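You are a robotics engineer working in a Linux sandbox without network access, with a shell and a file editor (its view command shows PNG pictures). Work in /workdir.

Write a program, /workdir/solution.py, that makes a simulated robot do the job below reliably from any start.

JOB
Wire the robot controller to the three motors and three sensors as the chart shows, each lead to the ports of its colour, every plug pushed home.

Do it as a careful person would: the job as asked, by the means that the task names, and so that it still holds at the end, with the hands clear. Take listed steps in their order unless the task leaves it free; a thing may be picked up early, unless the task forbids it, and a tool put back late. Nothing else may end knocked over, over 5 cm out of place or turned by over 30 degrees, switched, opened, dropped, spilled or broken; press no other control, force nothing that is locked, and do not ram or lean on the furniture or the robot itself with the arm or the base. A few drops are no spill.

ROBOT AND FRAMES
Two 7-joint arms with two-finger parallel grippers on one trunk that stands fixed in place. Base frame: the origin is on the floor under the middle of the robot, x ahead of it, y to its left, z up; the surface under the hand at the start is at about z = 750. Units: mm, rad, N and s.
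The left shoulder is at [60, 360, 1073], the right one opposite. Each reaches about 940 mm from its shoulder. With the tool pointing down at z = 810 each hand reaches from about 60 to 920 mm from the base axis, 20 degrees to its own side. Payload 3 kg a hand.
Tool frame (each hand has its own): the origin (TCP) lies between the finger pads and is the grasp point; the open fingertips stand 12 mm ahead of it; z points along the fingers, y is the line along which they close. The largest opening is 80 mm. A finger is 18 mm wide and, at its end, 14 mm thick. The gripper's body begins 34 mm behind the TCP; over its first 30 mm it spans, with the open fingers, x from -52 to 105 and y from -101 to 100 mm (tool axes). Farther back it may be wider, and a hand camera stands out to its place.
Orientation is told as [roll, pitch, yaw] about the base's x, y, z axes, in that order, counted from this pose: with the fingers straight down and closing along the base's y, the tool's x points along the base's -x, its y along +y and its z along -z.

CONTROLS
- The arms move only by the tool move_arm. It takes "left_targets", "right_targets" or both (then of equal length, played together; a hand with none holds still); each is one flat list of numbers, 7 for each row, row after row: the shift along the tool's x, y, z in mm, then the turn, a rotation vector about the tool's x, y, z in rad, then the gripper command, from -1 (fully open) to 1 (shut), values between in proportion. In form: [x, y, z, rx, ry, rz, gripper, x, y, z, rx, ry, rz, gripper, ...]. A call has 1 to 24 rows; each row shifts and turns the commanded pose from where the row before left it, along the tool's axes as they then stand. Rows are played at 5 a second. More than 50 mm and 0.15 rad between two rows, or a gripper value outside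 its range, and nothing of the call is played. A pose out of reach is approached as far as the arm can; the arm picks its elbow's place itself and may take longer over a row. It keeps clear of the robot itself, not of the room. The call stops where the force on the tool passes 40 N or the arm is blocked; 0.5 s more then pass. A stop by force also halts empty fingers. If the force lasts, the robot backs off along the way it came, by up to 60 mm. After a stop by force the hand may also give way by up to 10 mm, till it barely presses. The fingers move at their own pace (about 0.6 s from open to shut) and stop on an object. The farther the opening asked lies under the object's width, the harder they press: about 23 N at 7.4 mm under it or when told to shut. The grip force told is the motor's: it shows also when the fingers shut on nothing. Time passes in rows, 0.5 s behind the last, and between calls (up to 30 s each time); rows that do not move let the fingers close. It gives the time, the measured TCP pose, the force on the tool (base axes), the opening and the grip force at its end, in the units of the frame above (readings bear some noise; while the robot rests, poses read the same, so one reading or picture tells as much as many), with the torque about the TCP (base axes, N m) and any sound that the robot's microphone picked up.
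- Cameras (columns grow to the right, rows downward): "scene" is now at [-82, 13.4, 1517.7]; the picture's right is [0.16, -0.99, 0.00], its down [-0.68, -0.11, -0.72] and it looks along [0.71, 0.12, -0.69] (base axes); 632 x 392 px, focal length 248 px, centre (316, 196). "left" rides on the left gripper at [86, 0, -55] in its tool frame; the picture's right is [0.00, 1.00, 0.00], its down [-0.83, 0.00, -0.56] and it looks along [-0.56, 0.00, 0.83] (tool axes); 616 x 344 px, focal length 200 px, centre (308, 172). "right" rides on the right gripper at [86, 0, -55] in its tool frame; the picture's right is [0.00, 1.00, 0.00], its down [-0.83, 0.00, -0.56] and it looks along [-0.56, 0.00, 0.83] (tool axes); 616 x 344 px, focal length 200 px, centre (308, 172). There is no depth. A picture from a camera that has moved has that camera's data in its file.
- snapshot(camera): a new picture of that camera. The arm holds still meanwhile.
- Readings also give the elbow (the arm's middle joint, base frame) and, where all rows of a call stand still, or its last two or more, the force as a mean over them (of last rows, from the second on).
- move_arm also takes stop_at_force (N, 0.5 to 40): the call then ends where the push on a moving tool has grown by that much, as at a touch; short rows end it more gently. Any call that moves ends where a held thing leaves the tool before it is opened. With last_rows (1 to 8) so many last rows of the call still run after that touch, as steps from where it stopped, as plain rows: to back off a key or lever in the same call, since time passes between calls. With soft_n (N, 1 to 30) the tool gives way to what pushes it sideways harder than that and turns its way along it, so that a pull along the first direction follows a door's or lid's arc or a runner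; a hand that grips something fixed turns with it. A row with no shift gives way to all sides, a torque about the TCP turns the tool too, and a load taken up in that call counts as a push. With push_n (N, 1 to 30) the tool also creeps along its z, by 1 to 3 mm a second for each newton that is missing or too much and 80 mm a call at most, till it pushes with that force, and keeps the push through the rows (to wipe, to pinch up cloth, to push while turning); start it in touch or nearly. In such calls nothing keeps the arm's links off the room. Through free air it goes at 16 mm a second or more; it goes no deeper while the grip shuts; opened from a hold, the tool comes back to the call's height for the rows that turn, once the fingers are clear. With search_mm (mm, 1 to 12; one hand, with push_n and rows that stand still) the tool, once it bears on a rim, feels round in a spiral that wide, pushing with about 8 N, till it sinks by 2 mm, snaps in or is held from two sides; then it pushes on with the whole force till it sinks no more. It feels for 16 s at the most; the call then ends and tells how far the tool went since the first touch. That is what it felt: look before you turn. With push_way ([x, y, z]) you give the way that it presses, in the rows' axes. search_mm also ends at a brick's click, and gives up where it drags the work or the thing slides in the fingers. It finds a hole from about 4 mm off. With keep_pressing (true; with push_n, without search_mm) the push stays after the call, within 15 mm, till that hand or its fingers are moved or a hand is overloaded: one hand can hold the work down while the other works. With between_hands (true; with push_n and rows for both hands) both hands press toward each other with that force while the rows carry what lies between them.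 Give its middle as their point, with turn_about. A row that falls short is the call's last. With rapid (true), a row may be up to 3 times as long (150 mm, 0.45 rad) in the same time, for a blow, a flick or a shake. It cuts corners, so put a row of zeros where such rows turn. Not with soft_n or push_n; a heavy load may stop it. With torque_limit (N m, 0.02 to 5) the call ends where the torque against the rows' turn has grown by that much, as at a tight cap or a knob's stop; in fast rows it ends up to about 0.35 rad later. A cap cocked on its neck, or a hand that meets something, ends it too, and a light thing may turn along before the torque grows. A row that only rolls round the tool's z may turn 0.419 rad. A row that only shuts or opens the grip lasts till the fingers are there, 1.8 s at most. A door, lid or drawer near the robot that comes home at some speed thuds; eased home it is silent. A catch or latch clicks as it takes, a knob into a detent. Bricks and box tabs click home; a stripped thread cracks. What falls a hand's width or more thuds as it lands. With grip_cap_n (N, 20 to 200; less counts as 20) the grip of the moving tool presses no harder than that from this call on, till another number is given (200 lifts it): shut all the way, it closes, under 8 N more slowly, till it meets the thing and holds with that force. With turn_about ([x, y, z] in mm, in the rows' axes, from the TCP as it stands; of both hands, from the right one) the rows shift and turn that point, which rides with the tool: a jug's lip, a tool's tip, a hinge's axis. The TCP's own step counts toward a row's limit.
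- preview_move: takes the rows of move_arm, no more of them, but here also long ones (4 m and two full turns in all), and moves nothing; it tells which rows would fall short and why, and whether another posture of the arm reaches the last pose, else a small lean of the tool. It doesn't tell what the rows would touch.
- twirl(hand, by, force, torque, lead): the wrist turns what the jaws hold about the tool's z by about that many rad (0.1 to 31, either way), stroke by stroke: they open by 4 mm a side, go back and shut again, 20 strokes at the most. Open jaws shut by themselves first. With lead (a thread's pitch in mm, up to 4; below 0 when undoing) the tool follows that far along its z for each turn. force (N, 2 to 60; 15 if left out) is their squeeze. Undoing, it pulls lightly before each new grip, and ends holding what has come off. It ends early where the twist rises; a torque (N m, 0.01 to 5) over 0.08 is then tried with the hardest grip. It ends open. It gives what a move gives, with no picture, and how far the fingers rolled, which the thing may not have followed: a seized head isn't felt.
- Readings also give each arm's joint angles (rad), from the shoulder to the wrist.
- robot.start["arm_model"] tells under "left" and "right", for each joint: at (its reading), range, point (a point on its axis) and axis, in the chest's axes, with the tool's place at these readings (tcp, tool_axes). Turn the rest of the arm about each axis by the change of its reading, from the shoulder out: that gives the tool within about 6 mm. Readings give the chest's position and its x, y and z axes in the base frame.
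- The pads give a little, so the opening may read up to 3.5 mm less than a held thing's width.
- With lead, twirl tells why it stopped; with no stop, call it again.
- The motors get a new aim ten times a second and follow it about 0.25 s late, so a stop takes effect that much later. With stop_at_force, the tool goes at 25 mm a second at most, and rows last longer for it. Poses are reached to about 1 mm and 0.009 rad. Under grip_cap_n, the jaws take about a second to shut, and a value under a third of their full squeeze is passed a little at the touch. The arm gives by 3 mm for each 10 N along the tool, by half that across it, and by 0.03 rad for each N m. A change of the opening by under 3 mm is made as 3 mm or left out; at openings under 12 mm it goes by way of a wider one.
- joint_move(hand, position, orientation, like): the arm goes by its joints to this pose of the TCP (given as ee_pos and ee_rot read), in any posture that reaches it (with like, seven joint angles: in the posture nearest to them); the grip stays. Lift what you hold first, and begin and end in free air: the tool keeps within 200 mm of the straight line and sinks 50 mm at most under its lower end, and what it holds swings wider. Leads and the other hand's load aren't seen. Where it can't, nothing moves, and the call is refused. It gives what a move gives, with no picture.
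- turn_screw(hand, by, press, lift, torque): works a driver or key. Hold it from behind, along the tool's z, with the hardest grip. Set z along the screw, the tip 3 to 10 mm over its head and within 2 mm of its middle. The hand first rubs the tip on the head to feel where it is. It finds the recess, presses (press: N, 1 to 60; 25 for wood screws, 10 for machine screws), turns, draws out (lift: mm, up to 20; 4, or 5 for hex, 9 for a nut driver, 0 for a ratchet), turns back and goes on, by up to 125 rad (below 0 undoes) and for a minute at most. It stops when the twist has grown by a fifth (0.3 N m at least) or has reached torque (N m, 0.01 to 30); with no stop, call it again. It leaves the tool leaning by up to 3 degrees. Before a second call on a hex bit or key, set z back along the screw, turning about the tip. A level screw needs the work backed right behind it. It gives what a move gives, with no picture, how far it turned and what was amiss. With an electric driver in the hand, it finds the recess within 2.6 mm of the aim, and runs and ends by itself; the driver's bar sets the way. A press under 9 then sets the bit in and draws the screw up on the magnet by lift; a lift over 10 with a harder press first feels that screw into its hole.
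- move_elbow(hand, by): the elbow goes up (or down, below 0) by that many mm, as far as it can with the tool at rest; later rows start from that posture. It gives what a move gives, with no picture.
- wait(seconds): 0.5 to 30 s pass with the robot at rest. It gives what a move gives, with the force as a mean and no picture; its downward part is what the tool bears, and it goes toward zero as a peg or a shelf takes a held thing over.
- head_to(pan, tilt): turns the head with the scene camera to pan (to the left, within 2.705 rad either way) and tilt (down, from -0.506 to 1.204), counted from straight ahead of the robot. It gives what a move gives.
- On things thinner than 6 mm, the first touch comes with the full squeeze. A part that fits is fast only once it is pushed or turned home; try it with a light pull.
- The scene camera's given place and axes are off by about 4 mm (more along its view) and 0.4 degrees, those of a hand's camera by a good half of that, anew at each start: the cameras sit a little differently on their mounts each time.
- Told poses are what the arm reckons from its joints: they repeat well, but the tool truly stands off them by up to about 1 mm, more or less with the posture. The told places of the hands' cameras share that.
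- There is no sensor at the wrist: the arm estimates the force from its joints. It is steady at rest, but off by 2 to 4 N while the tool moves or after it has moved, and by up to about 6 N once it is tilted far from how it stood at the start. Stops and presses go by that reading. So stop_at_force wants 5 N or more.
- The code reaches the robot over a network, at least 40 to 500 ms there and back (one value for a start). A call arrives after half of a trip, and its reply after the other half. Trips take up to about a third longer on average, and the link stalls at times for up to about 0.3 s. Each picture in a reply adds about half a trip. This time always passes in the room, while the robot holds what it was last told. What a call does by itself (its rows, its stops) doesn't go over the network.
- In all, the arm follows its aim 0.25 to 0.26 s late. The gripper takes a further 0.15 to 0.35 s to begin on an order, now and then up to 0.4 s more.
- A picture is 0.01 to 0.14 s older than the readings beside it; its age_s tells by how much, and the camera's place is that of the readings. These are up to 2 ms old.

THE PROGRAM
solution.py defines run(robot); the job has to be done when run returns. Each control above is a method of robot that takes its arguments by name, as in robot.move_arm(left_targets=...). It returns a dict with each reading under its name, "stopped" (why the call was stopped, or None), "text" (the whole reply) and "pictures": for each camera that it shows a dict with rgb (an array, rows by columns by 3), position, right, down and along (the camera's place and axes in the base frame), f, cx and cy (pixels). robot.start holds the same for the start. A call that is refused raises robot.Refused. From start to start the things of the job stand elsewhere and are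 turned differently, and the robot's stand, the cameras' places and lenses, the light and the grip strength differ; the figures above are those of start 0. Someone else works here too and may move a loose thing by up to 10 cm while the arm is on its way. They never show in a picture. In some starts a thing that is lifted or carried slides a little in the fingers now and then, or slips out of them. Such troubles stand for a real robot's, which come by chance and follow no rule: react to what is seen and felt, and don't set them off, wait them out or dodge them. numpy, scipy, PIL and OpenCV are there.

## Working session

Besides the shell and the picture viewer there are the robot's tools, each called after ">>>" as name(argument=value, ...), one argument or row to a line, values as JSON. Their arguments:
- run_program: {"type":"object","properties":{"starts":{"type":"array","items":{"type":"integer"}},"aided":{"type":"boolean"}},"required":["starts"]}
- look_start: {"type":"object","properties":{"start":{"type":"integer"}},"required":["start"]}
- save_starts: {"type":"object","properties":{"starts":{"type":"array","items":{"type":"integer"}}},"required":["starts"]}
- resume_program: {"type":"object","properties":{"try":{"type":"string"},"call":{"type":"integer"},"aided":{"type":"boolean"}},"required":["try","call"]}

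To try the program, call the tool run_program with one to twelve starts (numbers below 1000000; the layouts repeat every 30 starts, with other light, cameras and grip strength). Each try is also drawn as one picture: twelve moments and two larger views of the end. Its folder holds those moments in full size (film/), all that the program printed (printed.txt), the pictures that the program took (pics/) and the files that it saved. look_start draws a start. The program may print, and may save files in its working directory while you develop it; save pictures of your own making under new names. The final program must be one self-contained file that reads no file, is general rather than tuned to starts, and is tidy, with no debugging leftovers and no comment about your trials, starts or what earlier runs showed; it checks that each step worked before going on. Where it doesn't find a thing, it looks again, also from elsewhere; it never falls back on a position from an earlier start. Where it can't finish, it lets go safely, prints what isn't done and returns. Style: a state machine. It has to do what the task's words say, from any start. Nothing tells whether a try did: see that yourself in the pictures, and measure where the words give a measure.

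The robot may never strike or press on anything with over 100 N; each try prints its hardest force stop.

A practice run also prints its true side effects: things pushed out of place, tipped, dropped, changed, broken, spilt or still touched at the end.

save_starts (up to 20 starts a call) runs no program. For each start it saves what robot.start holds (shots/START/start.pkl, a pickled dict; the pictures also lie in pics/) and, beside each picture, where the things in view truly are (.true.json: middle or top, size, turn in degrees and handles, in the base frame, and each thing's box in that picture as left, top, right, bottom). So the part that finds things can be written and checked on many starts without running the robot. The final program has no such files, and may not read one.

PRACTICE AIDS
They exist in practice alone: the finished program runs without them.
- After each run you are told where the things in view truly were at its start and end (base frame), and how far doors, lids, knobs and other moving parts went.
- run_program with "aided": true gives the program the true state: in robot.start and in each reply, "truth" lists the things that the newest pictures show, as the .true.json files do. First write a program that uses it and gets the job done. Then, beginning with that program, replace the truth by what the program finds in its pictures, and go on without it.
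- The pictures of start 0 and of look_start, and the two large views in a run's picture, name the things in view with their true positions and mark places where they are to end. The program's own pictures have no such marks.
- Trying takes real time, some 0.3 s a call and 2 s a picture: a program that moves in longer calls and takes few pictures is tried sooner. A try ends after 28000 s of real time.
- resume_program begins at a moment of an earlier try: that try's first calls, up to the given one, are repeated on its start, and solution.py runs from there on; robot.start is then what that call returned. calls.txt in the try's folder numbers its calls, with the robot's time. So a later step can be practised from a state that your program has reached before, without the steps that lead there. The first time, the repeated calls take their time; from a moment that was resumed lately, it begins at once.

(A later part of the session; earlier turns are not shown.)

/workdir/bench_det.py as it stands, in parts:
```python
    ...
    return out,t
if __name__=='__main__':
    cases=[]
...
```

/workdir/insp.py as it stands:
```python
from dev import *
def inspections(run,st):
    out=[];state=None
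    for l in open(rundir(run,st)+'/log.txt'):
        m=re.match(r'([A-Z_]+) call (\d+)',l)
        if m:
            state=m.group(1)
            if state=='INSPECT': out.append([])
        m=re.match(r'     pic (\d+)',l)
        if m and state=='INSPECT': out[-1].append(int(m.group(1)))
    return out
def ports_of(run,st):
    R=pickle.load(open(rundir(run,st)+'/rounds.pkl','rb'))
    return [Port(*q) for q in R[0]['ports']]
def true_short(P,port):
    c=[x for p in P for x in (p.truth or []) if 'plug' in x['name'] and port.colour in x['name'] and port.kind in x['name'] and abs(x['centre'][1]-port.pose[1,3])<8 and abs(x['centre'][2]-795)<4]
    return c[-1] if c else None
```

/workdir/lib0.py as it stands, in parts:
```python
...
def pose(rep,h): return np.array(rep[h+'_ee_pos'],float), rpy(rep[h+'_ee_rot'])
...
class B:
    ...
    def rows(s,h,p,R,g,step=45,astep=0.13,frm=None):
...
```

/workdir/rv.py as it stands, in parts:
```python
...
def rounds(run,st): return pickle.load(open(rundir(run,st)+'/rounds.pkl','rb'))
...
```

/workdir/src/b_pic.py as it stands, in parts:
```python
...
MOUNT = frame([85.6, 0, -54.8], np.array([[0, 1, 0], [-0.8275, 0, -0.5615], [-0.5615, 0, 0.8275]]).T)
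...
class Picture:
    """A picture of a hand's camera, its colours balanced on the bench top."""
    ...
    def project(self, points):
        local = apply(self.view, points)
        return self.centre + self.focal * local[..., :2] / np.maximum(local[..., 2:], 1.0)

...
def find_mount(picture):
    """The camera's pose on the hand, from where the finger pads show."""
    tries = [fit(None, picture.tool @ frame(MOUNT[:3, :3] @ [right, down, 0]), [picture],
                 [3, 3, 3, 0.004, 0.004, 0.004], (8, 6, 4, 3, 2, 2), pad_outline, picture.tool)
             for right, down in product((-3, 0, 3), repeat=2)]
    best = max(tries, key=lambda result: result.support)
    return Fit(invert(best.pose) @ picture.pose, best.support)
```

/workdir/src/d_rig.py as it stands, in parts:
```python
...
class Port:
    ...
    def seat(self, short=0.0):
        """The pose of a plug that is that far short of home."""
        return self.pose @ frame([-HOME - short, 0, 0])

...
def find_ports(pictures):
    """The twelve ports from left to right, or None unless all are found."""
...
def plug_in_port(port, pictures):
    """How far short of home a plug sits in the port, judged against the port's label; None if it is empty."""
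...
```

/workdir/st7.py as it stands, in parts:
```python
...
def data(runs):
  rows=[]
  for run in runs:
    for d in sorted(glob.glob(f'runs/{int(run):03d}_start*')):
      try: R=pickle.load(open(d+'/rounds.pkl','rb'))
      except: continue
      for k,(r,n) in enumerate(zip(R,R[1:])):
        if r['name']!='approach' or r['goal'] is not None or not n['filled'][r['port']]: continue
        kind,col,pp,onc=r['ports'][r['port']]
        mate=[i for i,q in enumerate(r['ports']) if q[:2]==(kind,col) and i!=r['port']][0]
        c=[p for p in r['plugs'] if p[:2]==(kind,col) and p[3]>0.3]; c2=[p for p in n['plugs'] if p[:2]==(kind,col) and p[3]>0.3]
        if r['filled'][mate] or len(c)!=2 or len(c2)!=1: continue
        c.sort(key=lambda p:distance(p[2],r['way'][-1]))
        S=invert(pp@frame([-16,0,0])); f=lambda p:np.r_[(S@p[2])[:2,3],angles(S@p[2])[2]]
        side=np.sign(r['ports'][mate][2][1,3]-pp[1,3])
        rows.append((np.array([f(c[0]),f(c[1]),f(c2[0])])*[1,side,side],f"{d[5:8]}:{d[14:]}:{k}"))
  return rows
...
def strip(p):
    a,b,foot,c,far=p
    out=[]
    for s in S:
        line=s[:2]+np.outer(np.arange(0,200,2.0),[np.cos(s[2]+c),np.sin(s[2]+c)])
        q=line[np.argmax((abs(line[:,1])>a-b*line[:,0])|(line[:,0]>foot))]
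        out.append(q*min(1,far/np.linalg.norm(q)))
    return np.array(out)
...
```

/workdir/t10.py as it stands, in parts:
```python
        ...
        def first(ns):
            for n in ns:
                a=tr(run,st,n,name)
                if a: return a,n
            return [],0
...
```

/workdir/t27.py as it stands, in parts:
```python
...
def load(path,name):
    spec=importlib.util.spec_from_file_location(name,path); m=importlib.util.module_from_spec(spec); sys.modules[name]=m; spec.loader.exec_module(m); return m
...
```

>>> run_program(
  starts=[200,201,202,203,204,205,206,207,208,209],
  aided=false,
)

```text
start 200: the program ran to its end; ended at 1801 s after 849 calls; force stops 0; side effects: none; picture: runs/030_start200/film.png
truly, at the start (base frame, mm): red motor lead middle [520.0, 279.0, 754.0]; red motor plug middle [623.0, 357.0, 757.0], turned -62.0 degrees; red motor plug middle [638.0, 315.0, 757.0], turned -63.0 degrees; yellow motor lead middle [534.0, 207.0, 754.0]; yellow motor plug middle [659.0, 225.0, 757.0], turned -89.0 degrees; yellow motor plug middle [658.0, 182.0, 757.0], turned -93.0 degrees; blue motor lead middle [619.0, 145.0, 753.0]; blue motor plug middle [746.0, 139.0, 757.0], turned -103.0 degrees; blue motor plug middle [736.0, 96.0, 757.0], turned -103.0 degrees; red sensor lead middle [559.0, 50.0, 753.0]; red sensor plug middle [674.0, -6.0, 757.0], turned -126.0 degrees; red sensor plug middle [648.0, -42.0, 757.0], turned -126.0 degrees; yellow sensor lead middle [512.0, -63.0, 753.0]; yellow sensor plug middle [636.0, -95.0, 757.0], turned -114.0 degrees; yellow sensor plug middle [617.0, -135.0, 757.0], turned -114.0 degrees; blue sensor lead middle [515.0, -179.0, 753.0]
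truly, at the end (base frame, mm): red motor lead middle [680.0, 270.0, 776.0]; red motor plug middle [780.0, 395.0, 795.0], turned -90.0 degrees; red motor plug middle [780.0, 141.0, 795.0], turned -90.0 degrees; yellow motor lead middle [668.0, 215.0, 773.0]; yellow motor plug middle [780.0, 320.0, 795.0], turned -90.0 degrees; yellow motor plug middle [779.0, 107.0, 794.0], turned -91.0 degrees; blue motor lead middle [664.0, 156.0, 771.0]; blue motor plug middle [780.0, 245.0, 795.0], turned -89.0 degrees; blue motor plug middle [780.0, 73.0, 795.0], turned -90.0 degrees; red sensor lead middle [674.0, -85.0, 773.0]; red sensor plug middle [780.0, 39.0, 795.0], turned -90.0 degrees; yellow sensor lead middle [660.0, -63.0, 773.0]; yellow sensor plug middle [780.0, 5.0, 795.0], turned -90.0 degrees; yellow sensor plug middle [780.0, -134.0, 795.0], turned -90.0 degrees; blue sensor lead middle [675.0, -155.0, 775.0]; blue sensor plug middle [780.0, -29.0, 795.0], turned -90.0 degrees

start 201: the program ran to its end; ended at 1933 s after 1084 calls; force stops 0; side effects: none; picture: runs/030_start201/film.png
truly, at the start (base frame, mm): red motor lead middle [594.0, 270.0, 753.0]; red motor plug middle [721.0, 271.0, 757.0], turned -99.0 degrees; red motor plug middle [714.0, 228.0, 757.0], turned -99.0 degrees; yellow motor lead middle [590.0, 163.0, 753.0]; yellow motor plug middle [716.0, 176.0, 757.0], turned -94.0 degrees; yellow motor plug middle [713.0, 133.0, 757.0], turned -94.0 degrees; blue motor lead middle [595.0, 7.0, 753.0]; blue motor plug middle [721.0, -1.0, 757.0], turned -104.0 degrees; blue motor plug middle [711.0, -44.0, 757.0], turned -104.0 degrees; red sensor lead middle [560.0, -208.0, 753.0]; red sensor plug middle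 [659.0, -127.0, 757.0], turned -61.0 degrees; red sensor plug middle [681.0, -166.0, 757.0], turned -61.0 degrees; yellow sensor lead middle [604.0, -317.0, 755.0]; yellow sensor plug middle [724.0, -276.0, 757.0], turned -82.0 degrees; yellow sensor plug middle [730.0, -320.0, 757.0], turned -82.0 degrees; blue sensor lead middle [513.0, -422.0, 753.0]
truly, at the end (base frame, mm): red motor lead middle [675.0, 119.0, 776.0]; red motor plug middle [780.0, 246.0, 795.0], turned -89.0 degrees; red motor plug middle [780.0, -9.0, 795.0], turned -91.0 degrees; yellow motor lead middle [668.0, 64.0, 775.0]; yellow motor plug middle [780.0, 171.0, 795.0], turned -89.0 degrees; yellow motor plug middle [780.0, -43.0, 795.0], turned -91.0 degrees; blue motor lead middle [663.0, 10.0, 772.0]; blue motor plug middle [780.0, 96.0, 795.0], turned -90.0 degrees; blue motor plug middle [780.0, -77.0, 794.0], turned -90.0 degrees; red sensor lead middle [674.0, -234.0, 773.0]; red sensor plug middle [780.0, -111.0, 795.0], turned -90.0 degrees; red sensor plug middle [780.0, -359.0, 795.0], turned -90.0 degrees; yellow sensor lead middle [660.0, -213.0, 773.0]; yellow sensor plug middle [780.0, -145.0, 795.0], turned -90.0 degrees; blue sensor lead middle [675.0, -305.0, 777.0]; blue sensor plug middle [780.0, -179.0, 795.0], turned -91.0 degrees

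start 202: the program ran to its end; ended at 1575 s after 874 calls; force stops 0; side effects: none; picture: runs/030_start202/film.png
truly, at the start (base frame, mm): red motor lead middle [583.0, 302.0, 753.0]; red motor plug middle [703.0, 343.0, 757.0], turned -81.0 degrees; red motor plug middle [710.0, 299.0, 757.0], turned -81.0 degrees; yellow motor lead middle [507.0, 224.0, 753.0]; yellow motor plug middle [630.0, 251.0, 757.0], turned -87.0 degrees; yellow motor plug middle [632.0, 207.0, 757.0], turned -87.0 degrees; blue motor lead middle [588.0, 94.0, 753.0]; blue motor plug middle [697.0, 158.0, 757.0], turned -70.0 degrees; blue motor plug middle [713.0, 117.0, 757.0], turned -70.0 degrees; red sensor lead middle [630.0, -39.0, 754.0]; red sensor plug middle [746.0, 11.0, 757.0], turned -74.0 degrees; red sensor plug middle [757.0, -28.0, 757.0], turned -76.0 degrees; yellow sensor lead middle [567.0, -35.0, 756.0]; yellow sensor plug middle [684.0, -81.0, 758.0], turned -117.0 degrees; yellow sensor plug middle [667.0, -114.0, 758.0], turned -118.0 degrees; blue sensor lead middle [534.0, -317.0, 753.0]
truly, at the end (base frame, mm): red motor lead middle [675.0, 268.0, 777.0]; red motor plug middle [780.0, 396.0, 795.0], turned -90.0 degrees; red motor plug middle [780.0, 141.0, 795.0], turned -90.0 degrees; yellow motor lead middle [668.0, 214.0, 775.0]; yellow motor plug middle [780.0, 320.0, 795.0], turned -90.0 degrees; yellow motor plug middle [780.0, 107.0, 795.0], turned -91.0 degrees; blue motor lead middle [664.0, 160.0, 773.0]; blue motor plug middle [780.0, 245.0, 795.0], turned -90.0 degrees; blue motor plug middle [780.0, 73.0, 795.0], turned -90.0 degrees; red sensor lead middle [674.0, -85.0, 776.0]; red sensor plug middle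 [780.0, 39.0, 795.0], turned -90.0 degrees; red sensor plug middle [780.0, -209.0, 795.0], turned -91.0 degrees; yellow sensor lead middle [664.0, -54.0, 784.0]; yellow sensor plug middle [780.0, 5.0, 795.0], turned -90.0 degrees; yellow sensor plug middle [780.0, -134.0, 795.0], turned -37.0 degrees; blue sensor lead middle [674.0, -153.0, 779.0]

start 203: the program ran to its end; ended at 1678 s after 787 calls; force stops 0; side effects: none; picture: runs/030_start203/film.png
truly, at the start (base frame, mm): red motor lead middle [569.0, 338.0, 753.0]; red motor plug middle [693.0, 313.0, 757.0], turned -111.0 degrees; red motor plug middle [677.0, 272.0, 757.0], turned -111.0 degrees; yellow motor lead middle [630.0, 119.0, 753.0]; yellow motor plug middle [747.0, 142.0, 757.0], turned -76.0 degrees; yellow motor plug middle [758.0, 99.0, 757.0], turned -76.0 degrees; blue motor lead middle [576.0, 21.0, 753.0]; blue motor plug middle [688.0, 80.0, 757.0], turned -72.0 degrees; blue motor plug middle [702.0, 38.0, 757.0], turned -72.0 degrees; red sensor lead middle [614.0, -61.0, 753.0]; red sensor plug middle [739.0, -33.0, 757.0], turned -87.0 degrees; red sensor plug middle [741.0, -77.0, 757.0], turned -87.0 degrees; yellow sensor lead middle [607.0, -153.0, 753.0]; yellow sensor plug middle [735.0, -149.0, 757.0], turned -98.0 degrees; yellow sensor plug middle [728.0, -193.0, 757.0], turned -98.0 degrees; blue sensor lead middle [488.0, -362.0, 753.0]
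truly, at the end (base frame, mm): red motor lead middle [675.0, 168.0, 777.0]; red motor plug middle [780.0, 295.0, 795.0], turned -90.0 degrees; red motor plug middle [780.0, 41.0, 795.0], turned -90.0 degrees; yellow motor lead middle [670.0, 124.0, 774.0]; yellow motor plug middle [780.0, 220.0, 795.0], turned -90.0 degrees; yellow motor plug middle [780.0, 7.0, 795.0], turned -90.0 degrees; blue motor lead middle [664.0, 60.0, 773.0]; blue motor plug middle [780.0, 145.0, 795.0], turned -90.0 degrees; blue motor plug middle [780.0, -27.0, 795.0], turned -91.0 degrees; red sensor lead middle [674.0, -185.0, 774.0]; red sensor plug middle [780.0, -62.0, 795.0], turned -89.0 degrees; red sensor plug middle [780.0, -309.0, 795.0], turned -90.0 degrees; yellow sensor lead middle [660.0, -163.0, 773.0]; yellow sensor plug middle [780.0, -95.0, 795.0], turned -90.0 degrees; blue sensor lead middle [675.0, -255.0, 776.0]; blue sensor plug middle [780.0, -129.0, 795.0], turned -90.0 degrees

start 204: the program ran to its end; ended at 1626 s after 872 calls; force stops 0; side effects: none; picture: runs/030_start204/film.png
truly, at the start (base frame, mm): red motor lead middle [466.0, 295.0, 753.0]; red motor plug middle [581.0, 350.0, 757.0], turned -75.0 degrees; red motor plug middle [593.0, 307.0, 757.0], turned -75.0 degrees; yellow motor lead middle [505.0, 208.0, 753.0]; yellow motor plug middle [628.0, 243.0, 757.0], turned -78.0 degrees; yellow motor plug middle [630.0, 208.0, 757.0], turned -79.0 degrees; blue motor lead middle [526.0, 129.0, 753.0]; blue motor plug middle [652.0, 144.0, 757.0], turned -88.0 degrees; blue motor plug middle [649.0, 101.0, 757.0], turned -94.0 degrees; red sensor lead middle [446.0, -126.0, 753.0]; red sensor plug middle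 [534.0, -33.0, 757.0], turned -53.0 degrees; red sensor plug middle [560.0, -68.0, 757.0], turned -53.0 degrees; yellow sensor lead middle [509.0, -100.0, 759.0]; yellow sensor plug middle [633.0, -74.0, 757.0], turned -90.0 degrees; yellow sensor plug middle [633.0, -118.0, 757.0], turned -90.0 degrees; blue sensor lead middle [497.0, -310.0, 753.0]
truly, at the end (base frame, mm): red motor lead middle [575.0, 218.0, 776.0]; red motor plug middle [680.0, 346.0, 795.0], turned -90.0 degrees; red motor plug middle [680.0, 91.0, 795.0], turned -90.0 degrees; yellow motor lead middle [568.0, 164.0, 774.0]; yellow motor plug middle [680.0, 270.0, 795.0], turned -89.0 degrees; yellow motor plug middle [680.0, 57.0, 795.0], turned -90.0 degrees; blue motor lead middle [564.0, 106.0, 771.0]; blue motor plug middle [680.0, 196.0, 795.0], turned -90.0 degrees; blue motor plug middle [680.0, 23.0, 795.0], turned -90.0 degrees; red sensor lead middle [574.0, -135.0, 774.0]; red sensor plug middle [680.0, -11.0, 795.0], turned -90.0 degrees; red sensor plug middle [680.0, -259.0, 795.0], turned -90.0 degrees; yellow sensor lead middle [560.0, -114.0, 778.0]; yellow sensor plug middle [680.0, -45.0, 795.0], turned -90.0 degrees; yellow sensor plug middle [680.0, -184.0, 795.0], turned -90.0 degrees; blue sensor lead middle [575.0, -206.0, 777.0]

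start 205: the program ran to its end; ended at 1893 s after 916 calls; force stops 0; side effects: none; picture: runs/030_start205/film.png
truly, at the start (base frame, mm): red motor lead middle [370.0, 116.0, 753.0]; red motor plug middle [476.0, 186.0, 757.0], turned -67.0 degrees; red motor plug middle [494.0, 145.0, 757.0], turned -67.0 degrees; yellow motor lead middle [508.0, 172.0, 757.0]; yellow motor plug middle [627.0, 129.0, 757.0], turned -122.0 degrees; yellow motor plug middle [603.0, 92.0, 757.0], turned -122.0 degrees; blue motor lead middle [448.0, -78.0, 753.0]; blue motor plug middle [574.0, -64.0, 757.0], turned -94.0 degrees; blue motor plug middle [571.0, -108.0, 757.0], turned -94.0 degrees; red sensor lead middle [531.0, -161.0, 753.0]; red sensor plug middle [656.0, -136.0, 757.0], turned -89.0 degrees; red sensor plug middle [657.0, -180.0, 757.0], turned -89.0 degrees; yellow sensor lead middle [430.0, -215.0, 753.0]; yellow sensor plug middle [558.0, -217.0, 757.0], turned -101.0 degrees; yellow sensor plug middle [550.0, -260.0, 757.0], turned -101.0 degrees; blue sensor lead middle [519.0, -472.0, 753.0]
truly, at the end (base frame, mm): red motor lead middle [575.0, 117.0, 776.0]; red motor plug middle [680.0, 246.0, 795.0], turned -90.0 degrees; red motor plug middle [680.0, -9.0, 795.0], turned -90.0 degrees; yellow motor lead middle [567.0, 70.0, 775.0]; yellow motor plug middle [680.0, 171.0, 795.0], turned -90.0 degrees; yellow motor plug middle [679.0, -43.0, 794.0], turned -91.0 degrees; blue motor lead middle [564.0, 9.0, 772.0]; blue motor plug middle [680.0, 96.0, 795.0], turned -90.0 degrees; blue motor plug middle [680.0, -77.0, 795.0], turned -91.0 degrees; red sensor lead middle [574.0, -235.0, 773.0]; red sensor plug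 middle [680.0, -111.0, 795.0], turned -90.0 degrees; red sensor plug middle [680.0, -359.0, 795.0], turned -90.0 degrees; yellow sensor lead middle [561.0, -213.0, 773.0]; yellow sensor plug middle [680.0, -145.0, 795.0], turned -90.0 degrees; yellow sensor plug middle [680.0, -284.0, 795.0], turned -90.0 degrees; blue sensor lead middle [575.0, -305.0, 776.0]

start 206: the program ran to its end; ended at 1595 s after 820 calls; force stops 0; side effects: none; picture: runs/030_start206/film.png
truly, at the start (base frame, mm): red motor lead middle [454.0, 219.0, 753.0]; red motor plug middle [573.0, 262.0, 757.0], turned -80.0 degrees; red motor plug middle [580.0, 219.0, 757.0], turned -80.0 degrees; yellow motor lead middle [476.0, 82.0, 753.0]; yellow motor plug middle [589.0, 138.0, 757.0], turned -74.0 degrees; yellow motor plug middle [602.0, 96.0, 757.0], turned -74.0 degrees; blue motor lead middle [493.0, -49.0, 753.0]; blue motor plug middle [604.0, 11.0, 757.0], turned -72.0 degrees; blue motor plug middle [618.0, -31.0, 757.0], turned -72.0 degrees; red sensor lead middle [493.0, -166.0, 753.0]; red sensor plug middle [619.0, -144.0, 757.0], turned -90.0 degrees; red sensor plug middle [619.0, -188.0, 757.0], turned -90.0 degrees; yellow sensor lead middle [478.0, -234.0, 754.0]; yellow sensor plug middle [601.0, -265.0, 757.0], turned -112.0 degrees; yellow sensor plug middle [588.0, -298.0, 757.0], turned -111.0 degrees; blue sensor lead middle [518.0, -339.0, 753.0]
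truly, at the end (base frame, mm): red motor lead middle [575.0, 119.0, 777.0]; red motor plug middle [680.0, 246.0, 795.0], turned -90.0 degrees; red motor plug middle [680.0, -9.0, 795.0], turned -91.0 degrees; yellow motor lead middle [568.0, 64.0, 775.0]; yellow motor plug middle [680.0, 171.0, 795.0], turned -90.0 degrees; yellow motor plug middle [680.0, -43.0, 795.0], turned -90.0 degrees; blue motor lead middle [563.0, 11.0, 772.0]; blue motor plug middle [680.0, 96.0, 795.0], turned -90.0 degrees; blue motor plug middle [680.0, -77.0, 795.0], turned -90.0 degrees; red sensor lead middle [574.0, -235.0, 773.0]; red sensor plug middle [680.0, -111.0, 795.0], turned -90.0 degrees; red sensor plug middle [680.0, -359.0, 795.0], turned -90.0 degrees; yellow sensor lead middle [560.0, -213.0, 773.0]; yellow sensor plug middle [680.0, -145.0, 795.0], turned -90.0 degrees; yellow sensor plug middle [680.0, -284.0, 795.0], turned -91.0 degrees; blue sensor lead middle [575.0, -305.0, 775.0]

start 207: the program ran to its end; ended at 1776 s after 863 calls; force stops 0; side effects: none; picture: runs/030_start207/film.png
truly, at the start (base frame, mm): red motor lead middle [413.0, 353.0, 753.0]; red motor plug middle [539.0, 369.0, 757.0], turned -93.0 degrees; red motor plug middle [537.0, 325.0, 757.0], turned -93.0 degrees; yellow motor lead middle [521.0, 277.0, 753.0]; yellow motor plug middle [649.0, 281.0, 757.0], turned -104.0 degrees; yellow motor plug middle [639.0, 238.0, 757.0], turned -104.0 degrees; blue motor lead middle [527.0, 136.0, 753.0]; blue motor plug middle [653.0, 150.0, 757.0], turned -94.0 degrees; blue motor plug middle [651.0, 106.0, 757.0], turned -94.0 degrees; red sensor lead middle [444.0, 64.0, 753.0]; red sensor plug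 middle [571.0, 69.0, 757.0], turned -98.0 degrees; red sensor plug middle [565.0, 25.0, 757.0], turned -98.0 degrees; yellow sensor lead middle [445.0, -139.0, 753.0]; yellow sensor plug middle [571.0, -120.0, 757.0], turned -91.0 degrees; yellow sensor plug middle [570.0, -164.0, 757.0], turned -91.0 degrees; blue sensor lead middle [503.0, -241.0, 753.0]
truly, at the end (base frame, mm): red motor lead middle [575.0, 268.0, 777.0]; red motor plug middle [680.0, 396.0, 795.0], turned -90.0 degrees; red motor plug middle [680.0, 141.0, 795.0], turned -90.0 degrees; yellow motor lead middle [568.0, 210.0, 775.0]; yellow motor plug middle [680.0, 320.0, 795.0], turned -90.0 degrees; yellow motor plug middle [680.0, 107.0, 795.0], turned -90.0 degrees; blue motor lead middle [564.0, 160.0, 773.0]; blue motor plug middle [680.0, 245.0, 795.0], turned -90.0 degrees; blue motor plug middle [680.0, 73.0, 795.0], turned -90.0 degrees; red sensor lead middle [574.0, -86.0, 773.0]; red sensor plug middle [680.0, 38.0, 795.0], turned -89.0 degrees; red sensor plug middle [680.0, -209.0, 795.0], turned -90.0 degrees; yellow sensor lead middle [561.0, -63.0, 773.0]; yellow sensor plug middle [680.0, 5.0, 795.0], turned -90.0 degrees; yellow sensor plug middle [680.0, -134.0, 795.0], turned -90.0 degrees; blue sensor lead middle [575.0, -156.0, 775.0]

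start 208: the program ran to its end; ended at 1618 s after 753 calls; force stops 0; side effects: none; picture: runs/030_start208/film.png
truly, at the start (base frame, mm): red motor lead middle [586.0, 293.0, 753.0]; red motor plug middle [707.0, 257.0, 757.0], turned -117.0 degrees; red motor plug middle [687.0, 217.0, 757.0], turned -117.0 degrees; yellow motor lead middle [532.0, 134.0, 753.0]; yellow motor plug middle [646.0, 77.0, 757.0], turned -127.0 degrees; yellow motor plug middle [619.0, 42.0, 757.0], turned -127.0 degrees; blue motor lead middle [593.0, 12.0, 753.0]; blue motor plug middle [710.0, -38.0, 757.0], turned -123.0 degrees; blue motor plug middle [685.0, -75.0, 757.0], turned -123.0 degrees; red sensor lead middle [606.0, -160.0, 753.0]; red sensor plug middle [734.0, -158.0, 757.0], turned -99.0 degrees; red sensor plug middle [727.0, -201.0, 757.0], turned -99.0 degrees; yellow sensor lead middle [526.0, -252.0, 753.0]; yellow sensor plug middle [645.0, -212.0, 757.0], turned -78.0 degrees; yellow sensor plug middle [650.0, -227.0, 757.0], turned -73.0 degrees; blue sensor lead middle [606.0, -319.0, 753.0]
truly, at the end (base frame, mm): red motor lead middle [675.0, 118.0, 776.0]; red motor plug middle [780.0, 245.0, 795.0], turned -90.0 degrees; red motor plug middle [780.0, -9.0, 795.0], turned -91.0 degrees; yellow motor lead middle [668.0, 64.0, 774.0]; yellow motor plug middle [780.0, 170.0, 795.0], turned -90.0 degrees; yellow motor plug middle [780.0, -43.0, 795.0], turned -91.0 degrees; blue motor lead middle [663.0, 9.0, 772.0]; blue motor plug middle [780.0, 95.0, 795.0], turned -90.0 degrees; blue motor plug middle [780.0, -78.0, 795.0], turned -89.0 degrees; red sensor lead middle [674.0, -235.0, 773.0]; red sensor plug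 middle [780.0, -111.0, 795.0], turned -90.0 degrees; red sensor plug middle [780.0, -359.0, 795.0], turned -90.0 degrees; yellow sensor lead middle [660.0, -213.0, 773.0]; yellow sensor plug middle [780.0, -145.0, 795.0], turned -90.0 degrees; blue sensor lead middle [675.0, -305.0, 775.0]; blue sensor plug middle [780.0, -179.0, 795.0], turned -90.0 degrees

start 209: the program ran to its end; ended at 1480 s after 799 calls; force stops 0; side effects: none; picture: runs/030_start209/film.png
truly, at the start (base frame, mm): red motor lead middle [584.0, 385.0, 753.0]; red motor plug middle [685.0, 461.0, 757.0], turned -63.0 degrees; red motor plug middle [705.0, 422.0, 757.0], turned -63.0 degrees; yellow motor lead middle [509.0, 251.0, 754.0]; yellow motor plug middle [633.0, 263.0, 757.0], turned -94.0 degrees; yellow motor plug middle [634.0, 215.0, 757.0], turned -98.0 degrees; blue motor lead middle [599.0, 217.0, 753.0]; blue motor plug middle [732.0, 206.0, 757.0], turned -103.0 degrees; blue motor plug middle [706.0, 163.0, 757.0], turned -100.0 degrees; red sensor lead middle [613.0, 33.0, 753.0]; red sensor plug middle [722.0, 99.0, 757.0], turned -69.0 degrees; red sensor plug middle [738.0, 58.0, 757.0], turned -69.0 degrees; yellow sensor lead middle [595.0, -120.0, 753.0]; yellow sensor plug middle [686.0, -31.0, 757.0], turned -55.0 degrees; yellow sensor plug middle [711.0, -67.0, 757.0], turned -55.0 degrees; blue sensor lead middle [572.0, -287.0, 753.0]
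truly, at the end (base frame, mm): red motor lead middle [675.0, 318.0, 777.0]; red motor plug middle [780.0, 446.0, 795.0], turned -90.0 degrees; red motor plug middle [780.0, 191.0, 795.0], turned -90.0 degrees; yellow motor lead middle [668.0, 264.0, 775.0]; yellow motor plug middle [780.0, 371.0, 795.0], turned -90.0 degrees; yellow motor plug middle [780.0, 157.0, 795.0], turned -91.0 degrees; blue motor lead middle [664.0, 210.0, 773.0]; blue motor plug middle [780.0, 296.0, 795.0], turned -90.0 degrees; blue motor plug middle [780.0, 123.0, 795.0], turned -90.0 degrees; red sensor lead middle [674.0, -35.0, 774.0]; red sensor plug middle [780.0, 89.0, 795.0], turned -89.0 degrees; red sensor plug middle [780.0, -159.0, 795.0], turned -90.0 degrees; yellow sensor lead middle [661.0, -13.0, 773.0]; yellow sensor plug middle [780.0, 55.0, 795.0], turned -90.0 degrees; yellow sensor plug middle [780.0, -84.0, 795.0], turned -90.0 degrees; blue sensor lead middle [675.0, -106.0, 776.0]
```

```bash
cd /workdir; for s in 200 201 202 203 204 205 206 207 208 209; do echo "$s: printed=[$(cat runs/030_start$s/printed.txt | head -c 300)] pics=$(ls runs/030_start$s/pics | wc -l)"; done; ls runs/030_start200; ls runs/030_start200/pics | tail -6; tail -5 runs/030_start200/calls.txt | cut -c1-300; cat t25.py
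```

```text
200: printed=[] pics=646
201: printed=[] pics=828
202: printed=[] pics=672
203: printed=[] pics=612
204: printed=[] pics=670
205: printed=[] pics=686
206: printed=[] pics=638
207: printed=[] pics=658
208: printed=[] pics=568
209: printed=[] pics=620
calls.txt
film
film.png
pics
printed.txt
solution.py
905_left.json
905_left.png
907_left.json
907_left.png
909_left.json
909_left.png
845 1794.2 s move_arm
846 1794.5 s snapshot
847 1796.1 s move_arm
848 1796.4 s snapshot
849 1801.2 s move_arm
import sys,os
from insp import *
for d in sorted(glob.glob(f'runs/{int(sys.argv[1]):03d}_start*')):
    st=d.split('start')[1]; ports=ports_of(sys.argv[1],st)
    reads=[eval(l[11:]) for l in open(d+'/log.txt') if l.startswith('   inspect')]
    for nums,rd in zip(inspections(sys.argv[1],st),reads):
        T=[type('P',(),dict(truth=pickle.load(open(f'{d}/p{n:03d}.pkl','rb'))['truth'])) for n in nums]
        tr=[true_short(T,p) for p in ports]; home=round((ports[0].pose[0,3]-16-30)/50)*50+30
        print(st,' '.join(f"{r if r is not None else 99:4.1f}/{'?' if t is None else int(home-t['centre'][0])}" for r,t in zip(rd,tr)))
```

```bash
cd /workdir && cat runs/030_start200/pics/909_left.json | head -c 600; echo; ls runs/030_start200/pics | head -12; cat mont.py; cat insp.py
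```

```text
{"position": [665.7, 395.0, 911.2], "right": [0.0011, 1.0, 0.0042], "down": [0.652, -0.0039, 0.7583], "along": [0.7583, 0.0018, -0.652], "f": 200.3, "cx": 308.0, "cy": 172.0, "age_s": 0.029}
000_left.json
000_left.png
000_right.json
000_right.png
000_scene.json
000_scene.png
003_right.json
003_right.png
006_right.json
006_right.png
010_left.json
010_left.png
import pickle, cv2, numpy as np, sys
def load(f):
    r=pickle.load(open(f,'rb')); return list(r['pictures'].values())[0] if len(r['pictures'])==1 else r['pictures']
def mont(ims,cols,out,scale=1,labels=None):
    L=[]
    for i,im in enumerate(ims):
        im=cv2.resize(np.ascontiguousarray(im),None,fx=scale,fy=scale,interpolation=cv2.INTER_CUBIC)
        if labels is not None: cv2.putText(im,str(labels[i]),(5,20),0,0.6,(255,0,255),2)
        L.append(im)
    H=max(i.shape[0] for i in L);W=max(i.shape[1] for i in L)
    L=[np.pad(i,((0,H-i.shape[0]),(0,W-i.shape[1]),(0,0))) for i in L]
    while len(L)%cols: L.append(np.zeros_like(L[0]))
    M=np.vstack([np.hstack(L[i:i+cols]) for i in range(0,len(L),cols)])
    cv2.imwrite(out,M[:,:,::-1])
from dev import *
def inspections(run,st):
    out=[];state=None
    for l in open(rundir(run,st)+'/log.txt'):
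        m=re.match(r'([A-Z_]+) call (\d+)',l)
        if m:
            state=m.group(1)
            if state=='INSPECT': out.append([])
        m=re.match(r'     pic (\d+)',l)
        if m and state=='INSPECT': out[-1].append(int(m.group(1)))
    return out
def ports_of(run,st):
    R=pickle.load(open(rundir(run,st)+'/rounds.pkl','rb'))
    return [Port(*q) for q in R[0]['ports']]
def true_short(P,port):
    c=[x for p in P for x in (p.truth or []) if 'plug' in x['name'] and port.colour in x['name'] and port.kind in x['name'] and abs(x['centre'][1]-port.pose[1,3])<8 and abs(x['centre'][2]-795)<4]
    return c[-1] if c else None
```

```bash
cd /workdir && cat > fin.py <<'E'
import sys, glob, json, os
from dev import *
from PIL import Image
def shot(f):
    d=json.load(open(f[:-4]+'.json')); d['rgb']=np.array(Image.open(f).convert('RGB')); return d
def load_run(d):
    fs=sorted(glob.glob(d+'/pics/*.png'),key=lambda f:int(os.path.basename(f).split('_')[0]))
    mounts={h:find_mount(Picture(shot(f'{d}/pics/000_{h}.png'),MOUNT,80.0)).pose for h in ('left','right')}
    fs=[f for f in fs if not os.path.basename(f).startswith('000')]
    P=lambda f:Picture(shot(f),mounts['left' if 'left' in f else 'right'],80.0)
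    ports=None
    for n in (4,5,6,10,11,12):
        ports=ports or find_ports([P(f) for f in fs[:n]])
    return fs,P,ports
if __name__=='__main__':
    run=sys.argv[1]; rows=[]
    for d in sorted(glob.glob(f'runs/{int(run):03d}_start*')):
        fs,P,ports=load_run(d); pics=[P(f) for f in fs[-12:]]
        sh=[plug_in_port(p,pics) for p in ports]
        print(d[-3:],' '.join(f"{p.colour[0]}{p.kind[0]}{'DC'[p.on_controller]} {'none' if s is None else format(s,'4.1f')}" for p,s in zip(ports,sh)),flush=True)
        tiles=[]
        for p in ports:
            k=int(np.argmin([abs(q.place[1]-p.pose[1,3]-45*np.sign(ports[5].pose[1,3]-17-p.pose[1,3])*0) for q in pics]))
            raw=shot(fs[-12:][k])['rgb']; c=pics[k].project(p.seat(-6)[:3,3]).astype(int)
            t=raw[max(c[1]-36,0):c[1]+44,c[0]-24:c[0]+24][::-1,::-1]
            tiles.append(cv2.resize(np.ascontiguousarray(t),(120,200),interpolation=cv2.INTER_CUBIC))
        r=np.hstack(tiles); cv2.putText(r,d[-3:],(3,195),0,0.7,(255,0,255),2); rows.append(r)
    cv2.imwrite('v/a.png',np.vstack(rows)[:,:,::-1])
E
python fin.py 30
```

```text
200 rmD -0.1 ymD -0.1 bmD -0.1 rmC -0.8 ymC  0.8 bmC  0.8 rsC  0.2 ysC  0.2 bsC  0.4 ysD -0.6 rsD -0.1 bsD -0.3
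201 rmD -0.0 ymD -0.0 bmD  0.4 rmC -0.6 ymC  0.0 bmC  0.1 rsC  0.4 ysC -0.9 bsC -1.0 ysD -0.7 rsD -0.2 bsD -0.5
202 rmD  0.4 ymD  0.2 bmD -0.1 rmC -0.3 ymC  0.1 bmC  0.5 rsC  0.2 ysC -0.1 bsC -0.5 ysD -0.2 rsD  0.1 bsD -0.1
203 rmD  0.1 ymD -0.1 bmD  0.2 rmC  0.3 ymC  0.2 bmC  0.3 rsC -0.2 ysC -0.1 bsC -0.0 ysD  0.2 rsD  0.3 bsD  0.0
204 rmD  0.4 ymD  0.0 bmD -0.6 rmC  0.5 ymC  0.2 bmC  0.8 rsC  0.0 ysC -0.1 bsC -0.3 ysD -0.5 rsD  0.1 bsD -0.3
205 rmD  0.3 ymD -0.3 bmD -0.6 rmC  0.2 ymC  0.5 bmC  0.5 rsC  0.1 ysC -0.1 bsC  0.0 ysD -0.5 rsD -0.1 bsD -0.6
206 rmD -0.2 ymD -0.4 bmD -0.2 rmC  0.2 ymC -0.1 bmC  0.1 rsC  0.0 ysC -0.5 bsC  0.5 ysD  0.1 rsD  0.1 bsD -0.2
207 rmD  0.0 ymD -0.1 bmD  0.1 rmC -0.0 ymC  0.0 bmC  0.2 rsC  0.1 ysC  0.4 bsC  0.3 ysD -0.2 rsD  0.1 bsD -0.2
208 rmD -0.0 ymD -0.3 bmD -0.0 rmC -0.2 ymC  0.4 bmC  0.7 rsC  0.1 ysC  0.2 bsC -0.1 ysD  0.4 rsD  0.3 bsD  0.7
209 rmD -0.2 ymD -0.2 bmD  0.2 rmC -0.2 ymC -0.2 bmC -0.1 rsC  0.1 ysC  0.5 bsC  0.7 ysD -0.0 rsD  0.3 bsD -0.1
```

View /workdir/v/a.png

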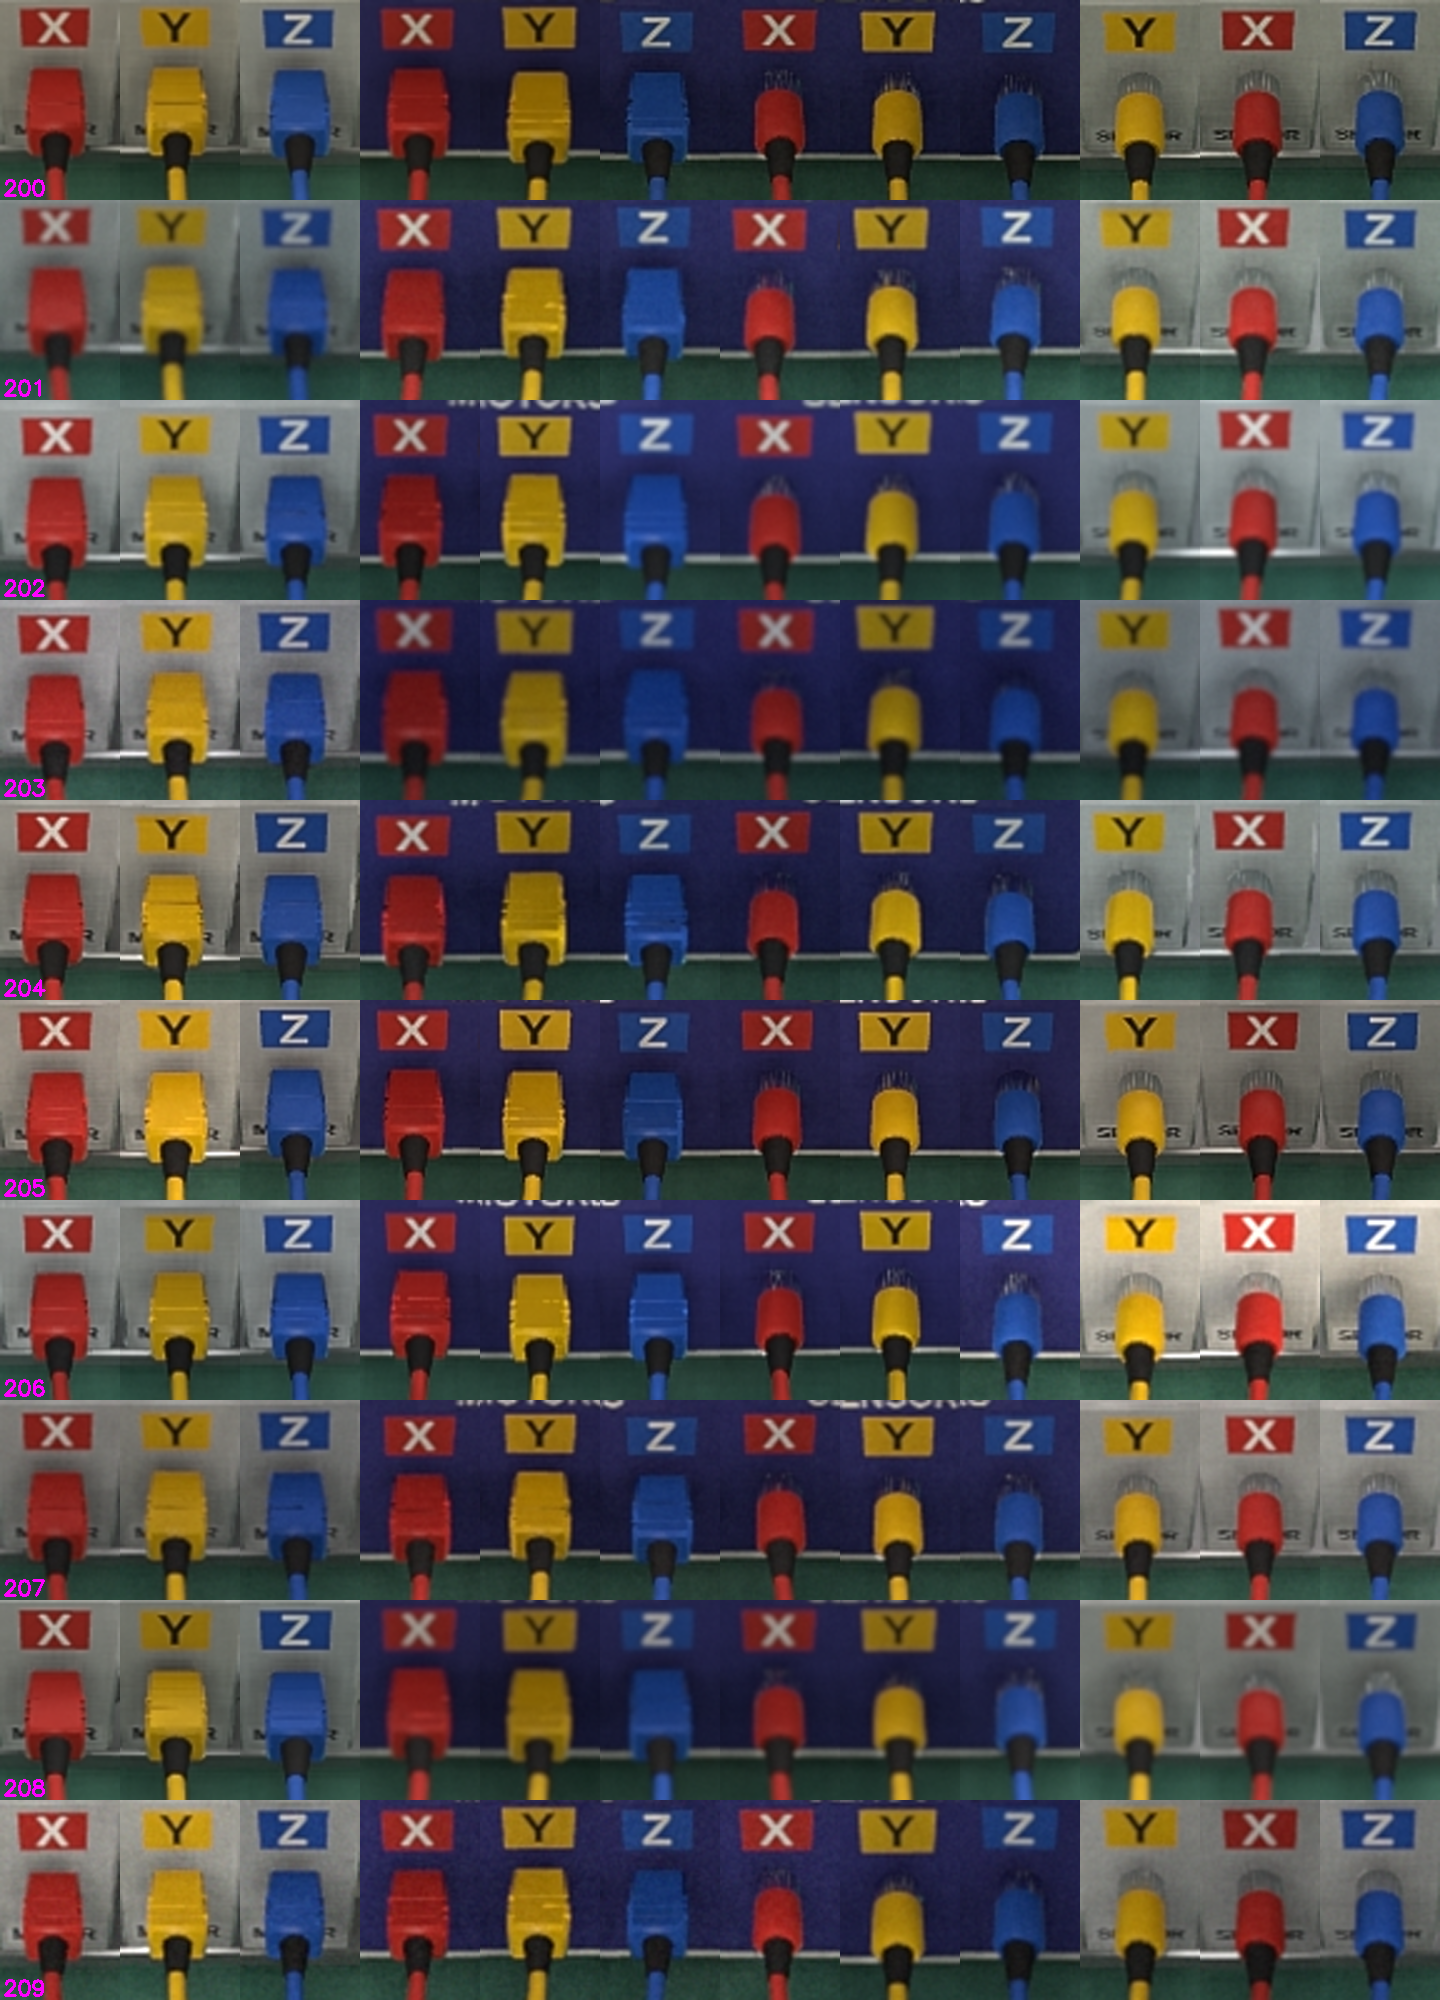

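```bash
cd /workdir && cat > t28.py <<'E'
import sys,os
from insp import *
for run in sys.argv[1:]:
  for d in sorted(glob.glob(f'runs/{int(run):03d}_start*')):
    st=d.split('start')[1]
    if not os.path.exists(d+'/rounds.pkl'): continue
    ports=ports_of(run,st); home=round((ports[0].pose[0,3]-16-30)/50)*50+30
    nm=lambda p:f"{p.colour[0]}{p.kind[0]}{'DC'[p.on_controller]}"
    state=None; last={}; cur=''
    R=pickle.load(open(d+'/rounds.pkl','rb')); first={r['pics'][-1]:r['text'][:14] for r in R if r['pics']}
    out=[]
    for l in open(d+'/log.txt'):
        m=re.match(r'([A-Z_]+) call (\d+)',l)
        if m: state=m.group(1)
        m=re.match(r'     pic (\d+)',l)
        if not m: continue
        n=int(m.group(1)); T=[type('P',(),dict(truth=pickle.load(open(f'{d}/p{n:03d}.pkl','rb'))['truth']))]
        for p in ports:
            t=true_short(T,p)
            if t is None or state=='INSERT' and nm(p) not in last: continue
            s=int(home-t['centre'][0])
            if abs(s)>8: continue
            if last.get(nm(p),(0,))[0]!=s: out.append(f"{nm(p)}:{last.get(nm(p),('new',))[0]}->{s}@{state[:4]}{n}({cur.strip()})")
            last[nm(p)]=(s,n)
        if n in first: cur=first[n]
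    print(run,st,' '.join(out),flush=True)
E
python t28.py 27 28 29
```

```text
27 100 rsC:new->-1@SURV58(rsC 0.12 l (65) rsC:-1->0@INSE211(bsC 0.08 r (65)
27 104 
27 109 rsD:0->1@SURV171(ysD 2.88 r (69) rsD:1->0@INSP287(finish)
27 73 
27 77 
27 80 
27 81 rsD:0->3@SURV125(ysD 2.55 r (73) rsD:3->0@SURV141(press)
27 82 
27 83 
27 84 
27 87 
27 89 
28 103 
28 107 rsD:0->2@SURV229(bmC 1.32 l (56) rsC:0->1@SURV245(bmC 1.69 r (56) rsD:2->3@SURV245(bmC 1.69 r (56) rsD:3->0@SURV260(press) rsC:1->0@INSP437(finish)
28 110 rsC:new->-1@SURV211(rsC 0.04 l (66)
28 111 ymC:new->1@SURV147(ymC 0.16 l (70) ymC:1->0@INSP286(finish)
28 112 
28 114 
28 139 
28 90 
28 92 bmC:0->1@SURV159(ysC 8.61 r (70) bmC:1->0@INSP407(finish)
28 95 ymD:0->3@INSE292(rmC 2.26 l (75) ymD:3->0@INSP380(finish)
28 96 
28 98 bmC:new->2@SURV59(bmC 0.00 l (64) bmC:2->1@SURV145(rsC 0.35 r (70) bmC:1->0@INSP285(finish)
29 121 
29 123 
29 124 
29 127 
29 129 
29 131 
29 132 ymC:new->1@SURV170(ymC 0.05 l (60) ymC:1->0@INSP296(finish)
29 135 
29 136 
29 138 
29 145 ymD:0->1@SURV302(rmC 5.97 r (54) ymC:0->1@SURV302(rmC 5.97 r (54) ymD:1->2@GRAS309(rmC 1.97 l (57) ymC:1->2@INSE310(rmC 1.97 l (57) ymC:2->1@INSE319(finish) ymD:2->0@INSP334(finish) ymC:1->0@INSP347(finish)
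29 146 
```

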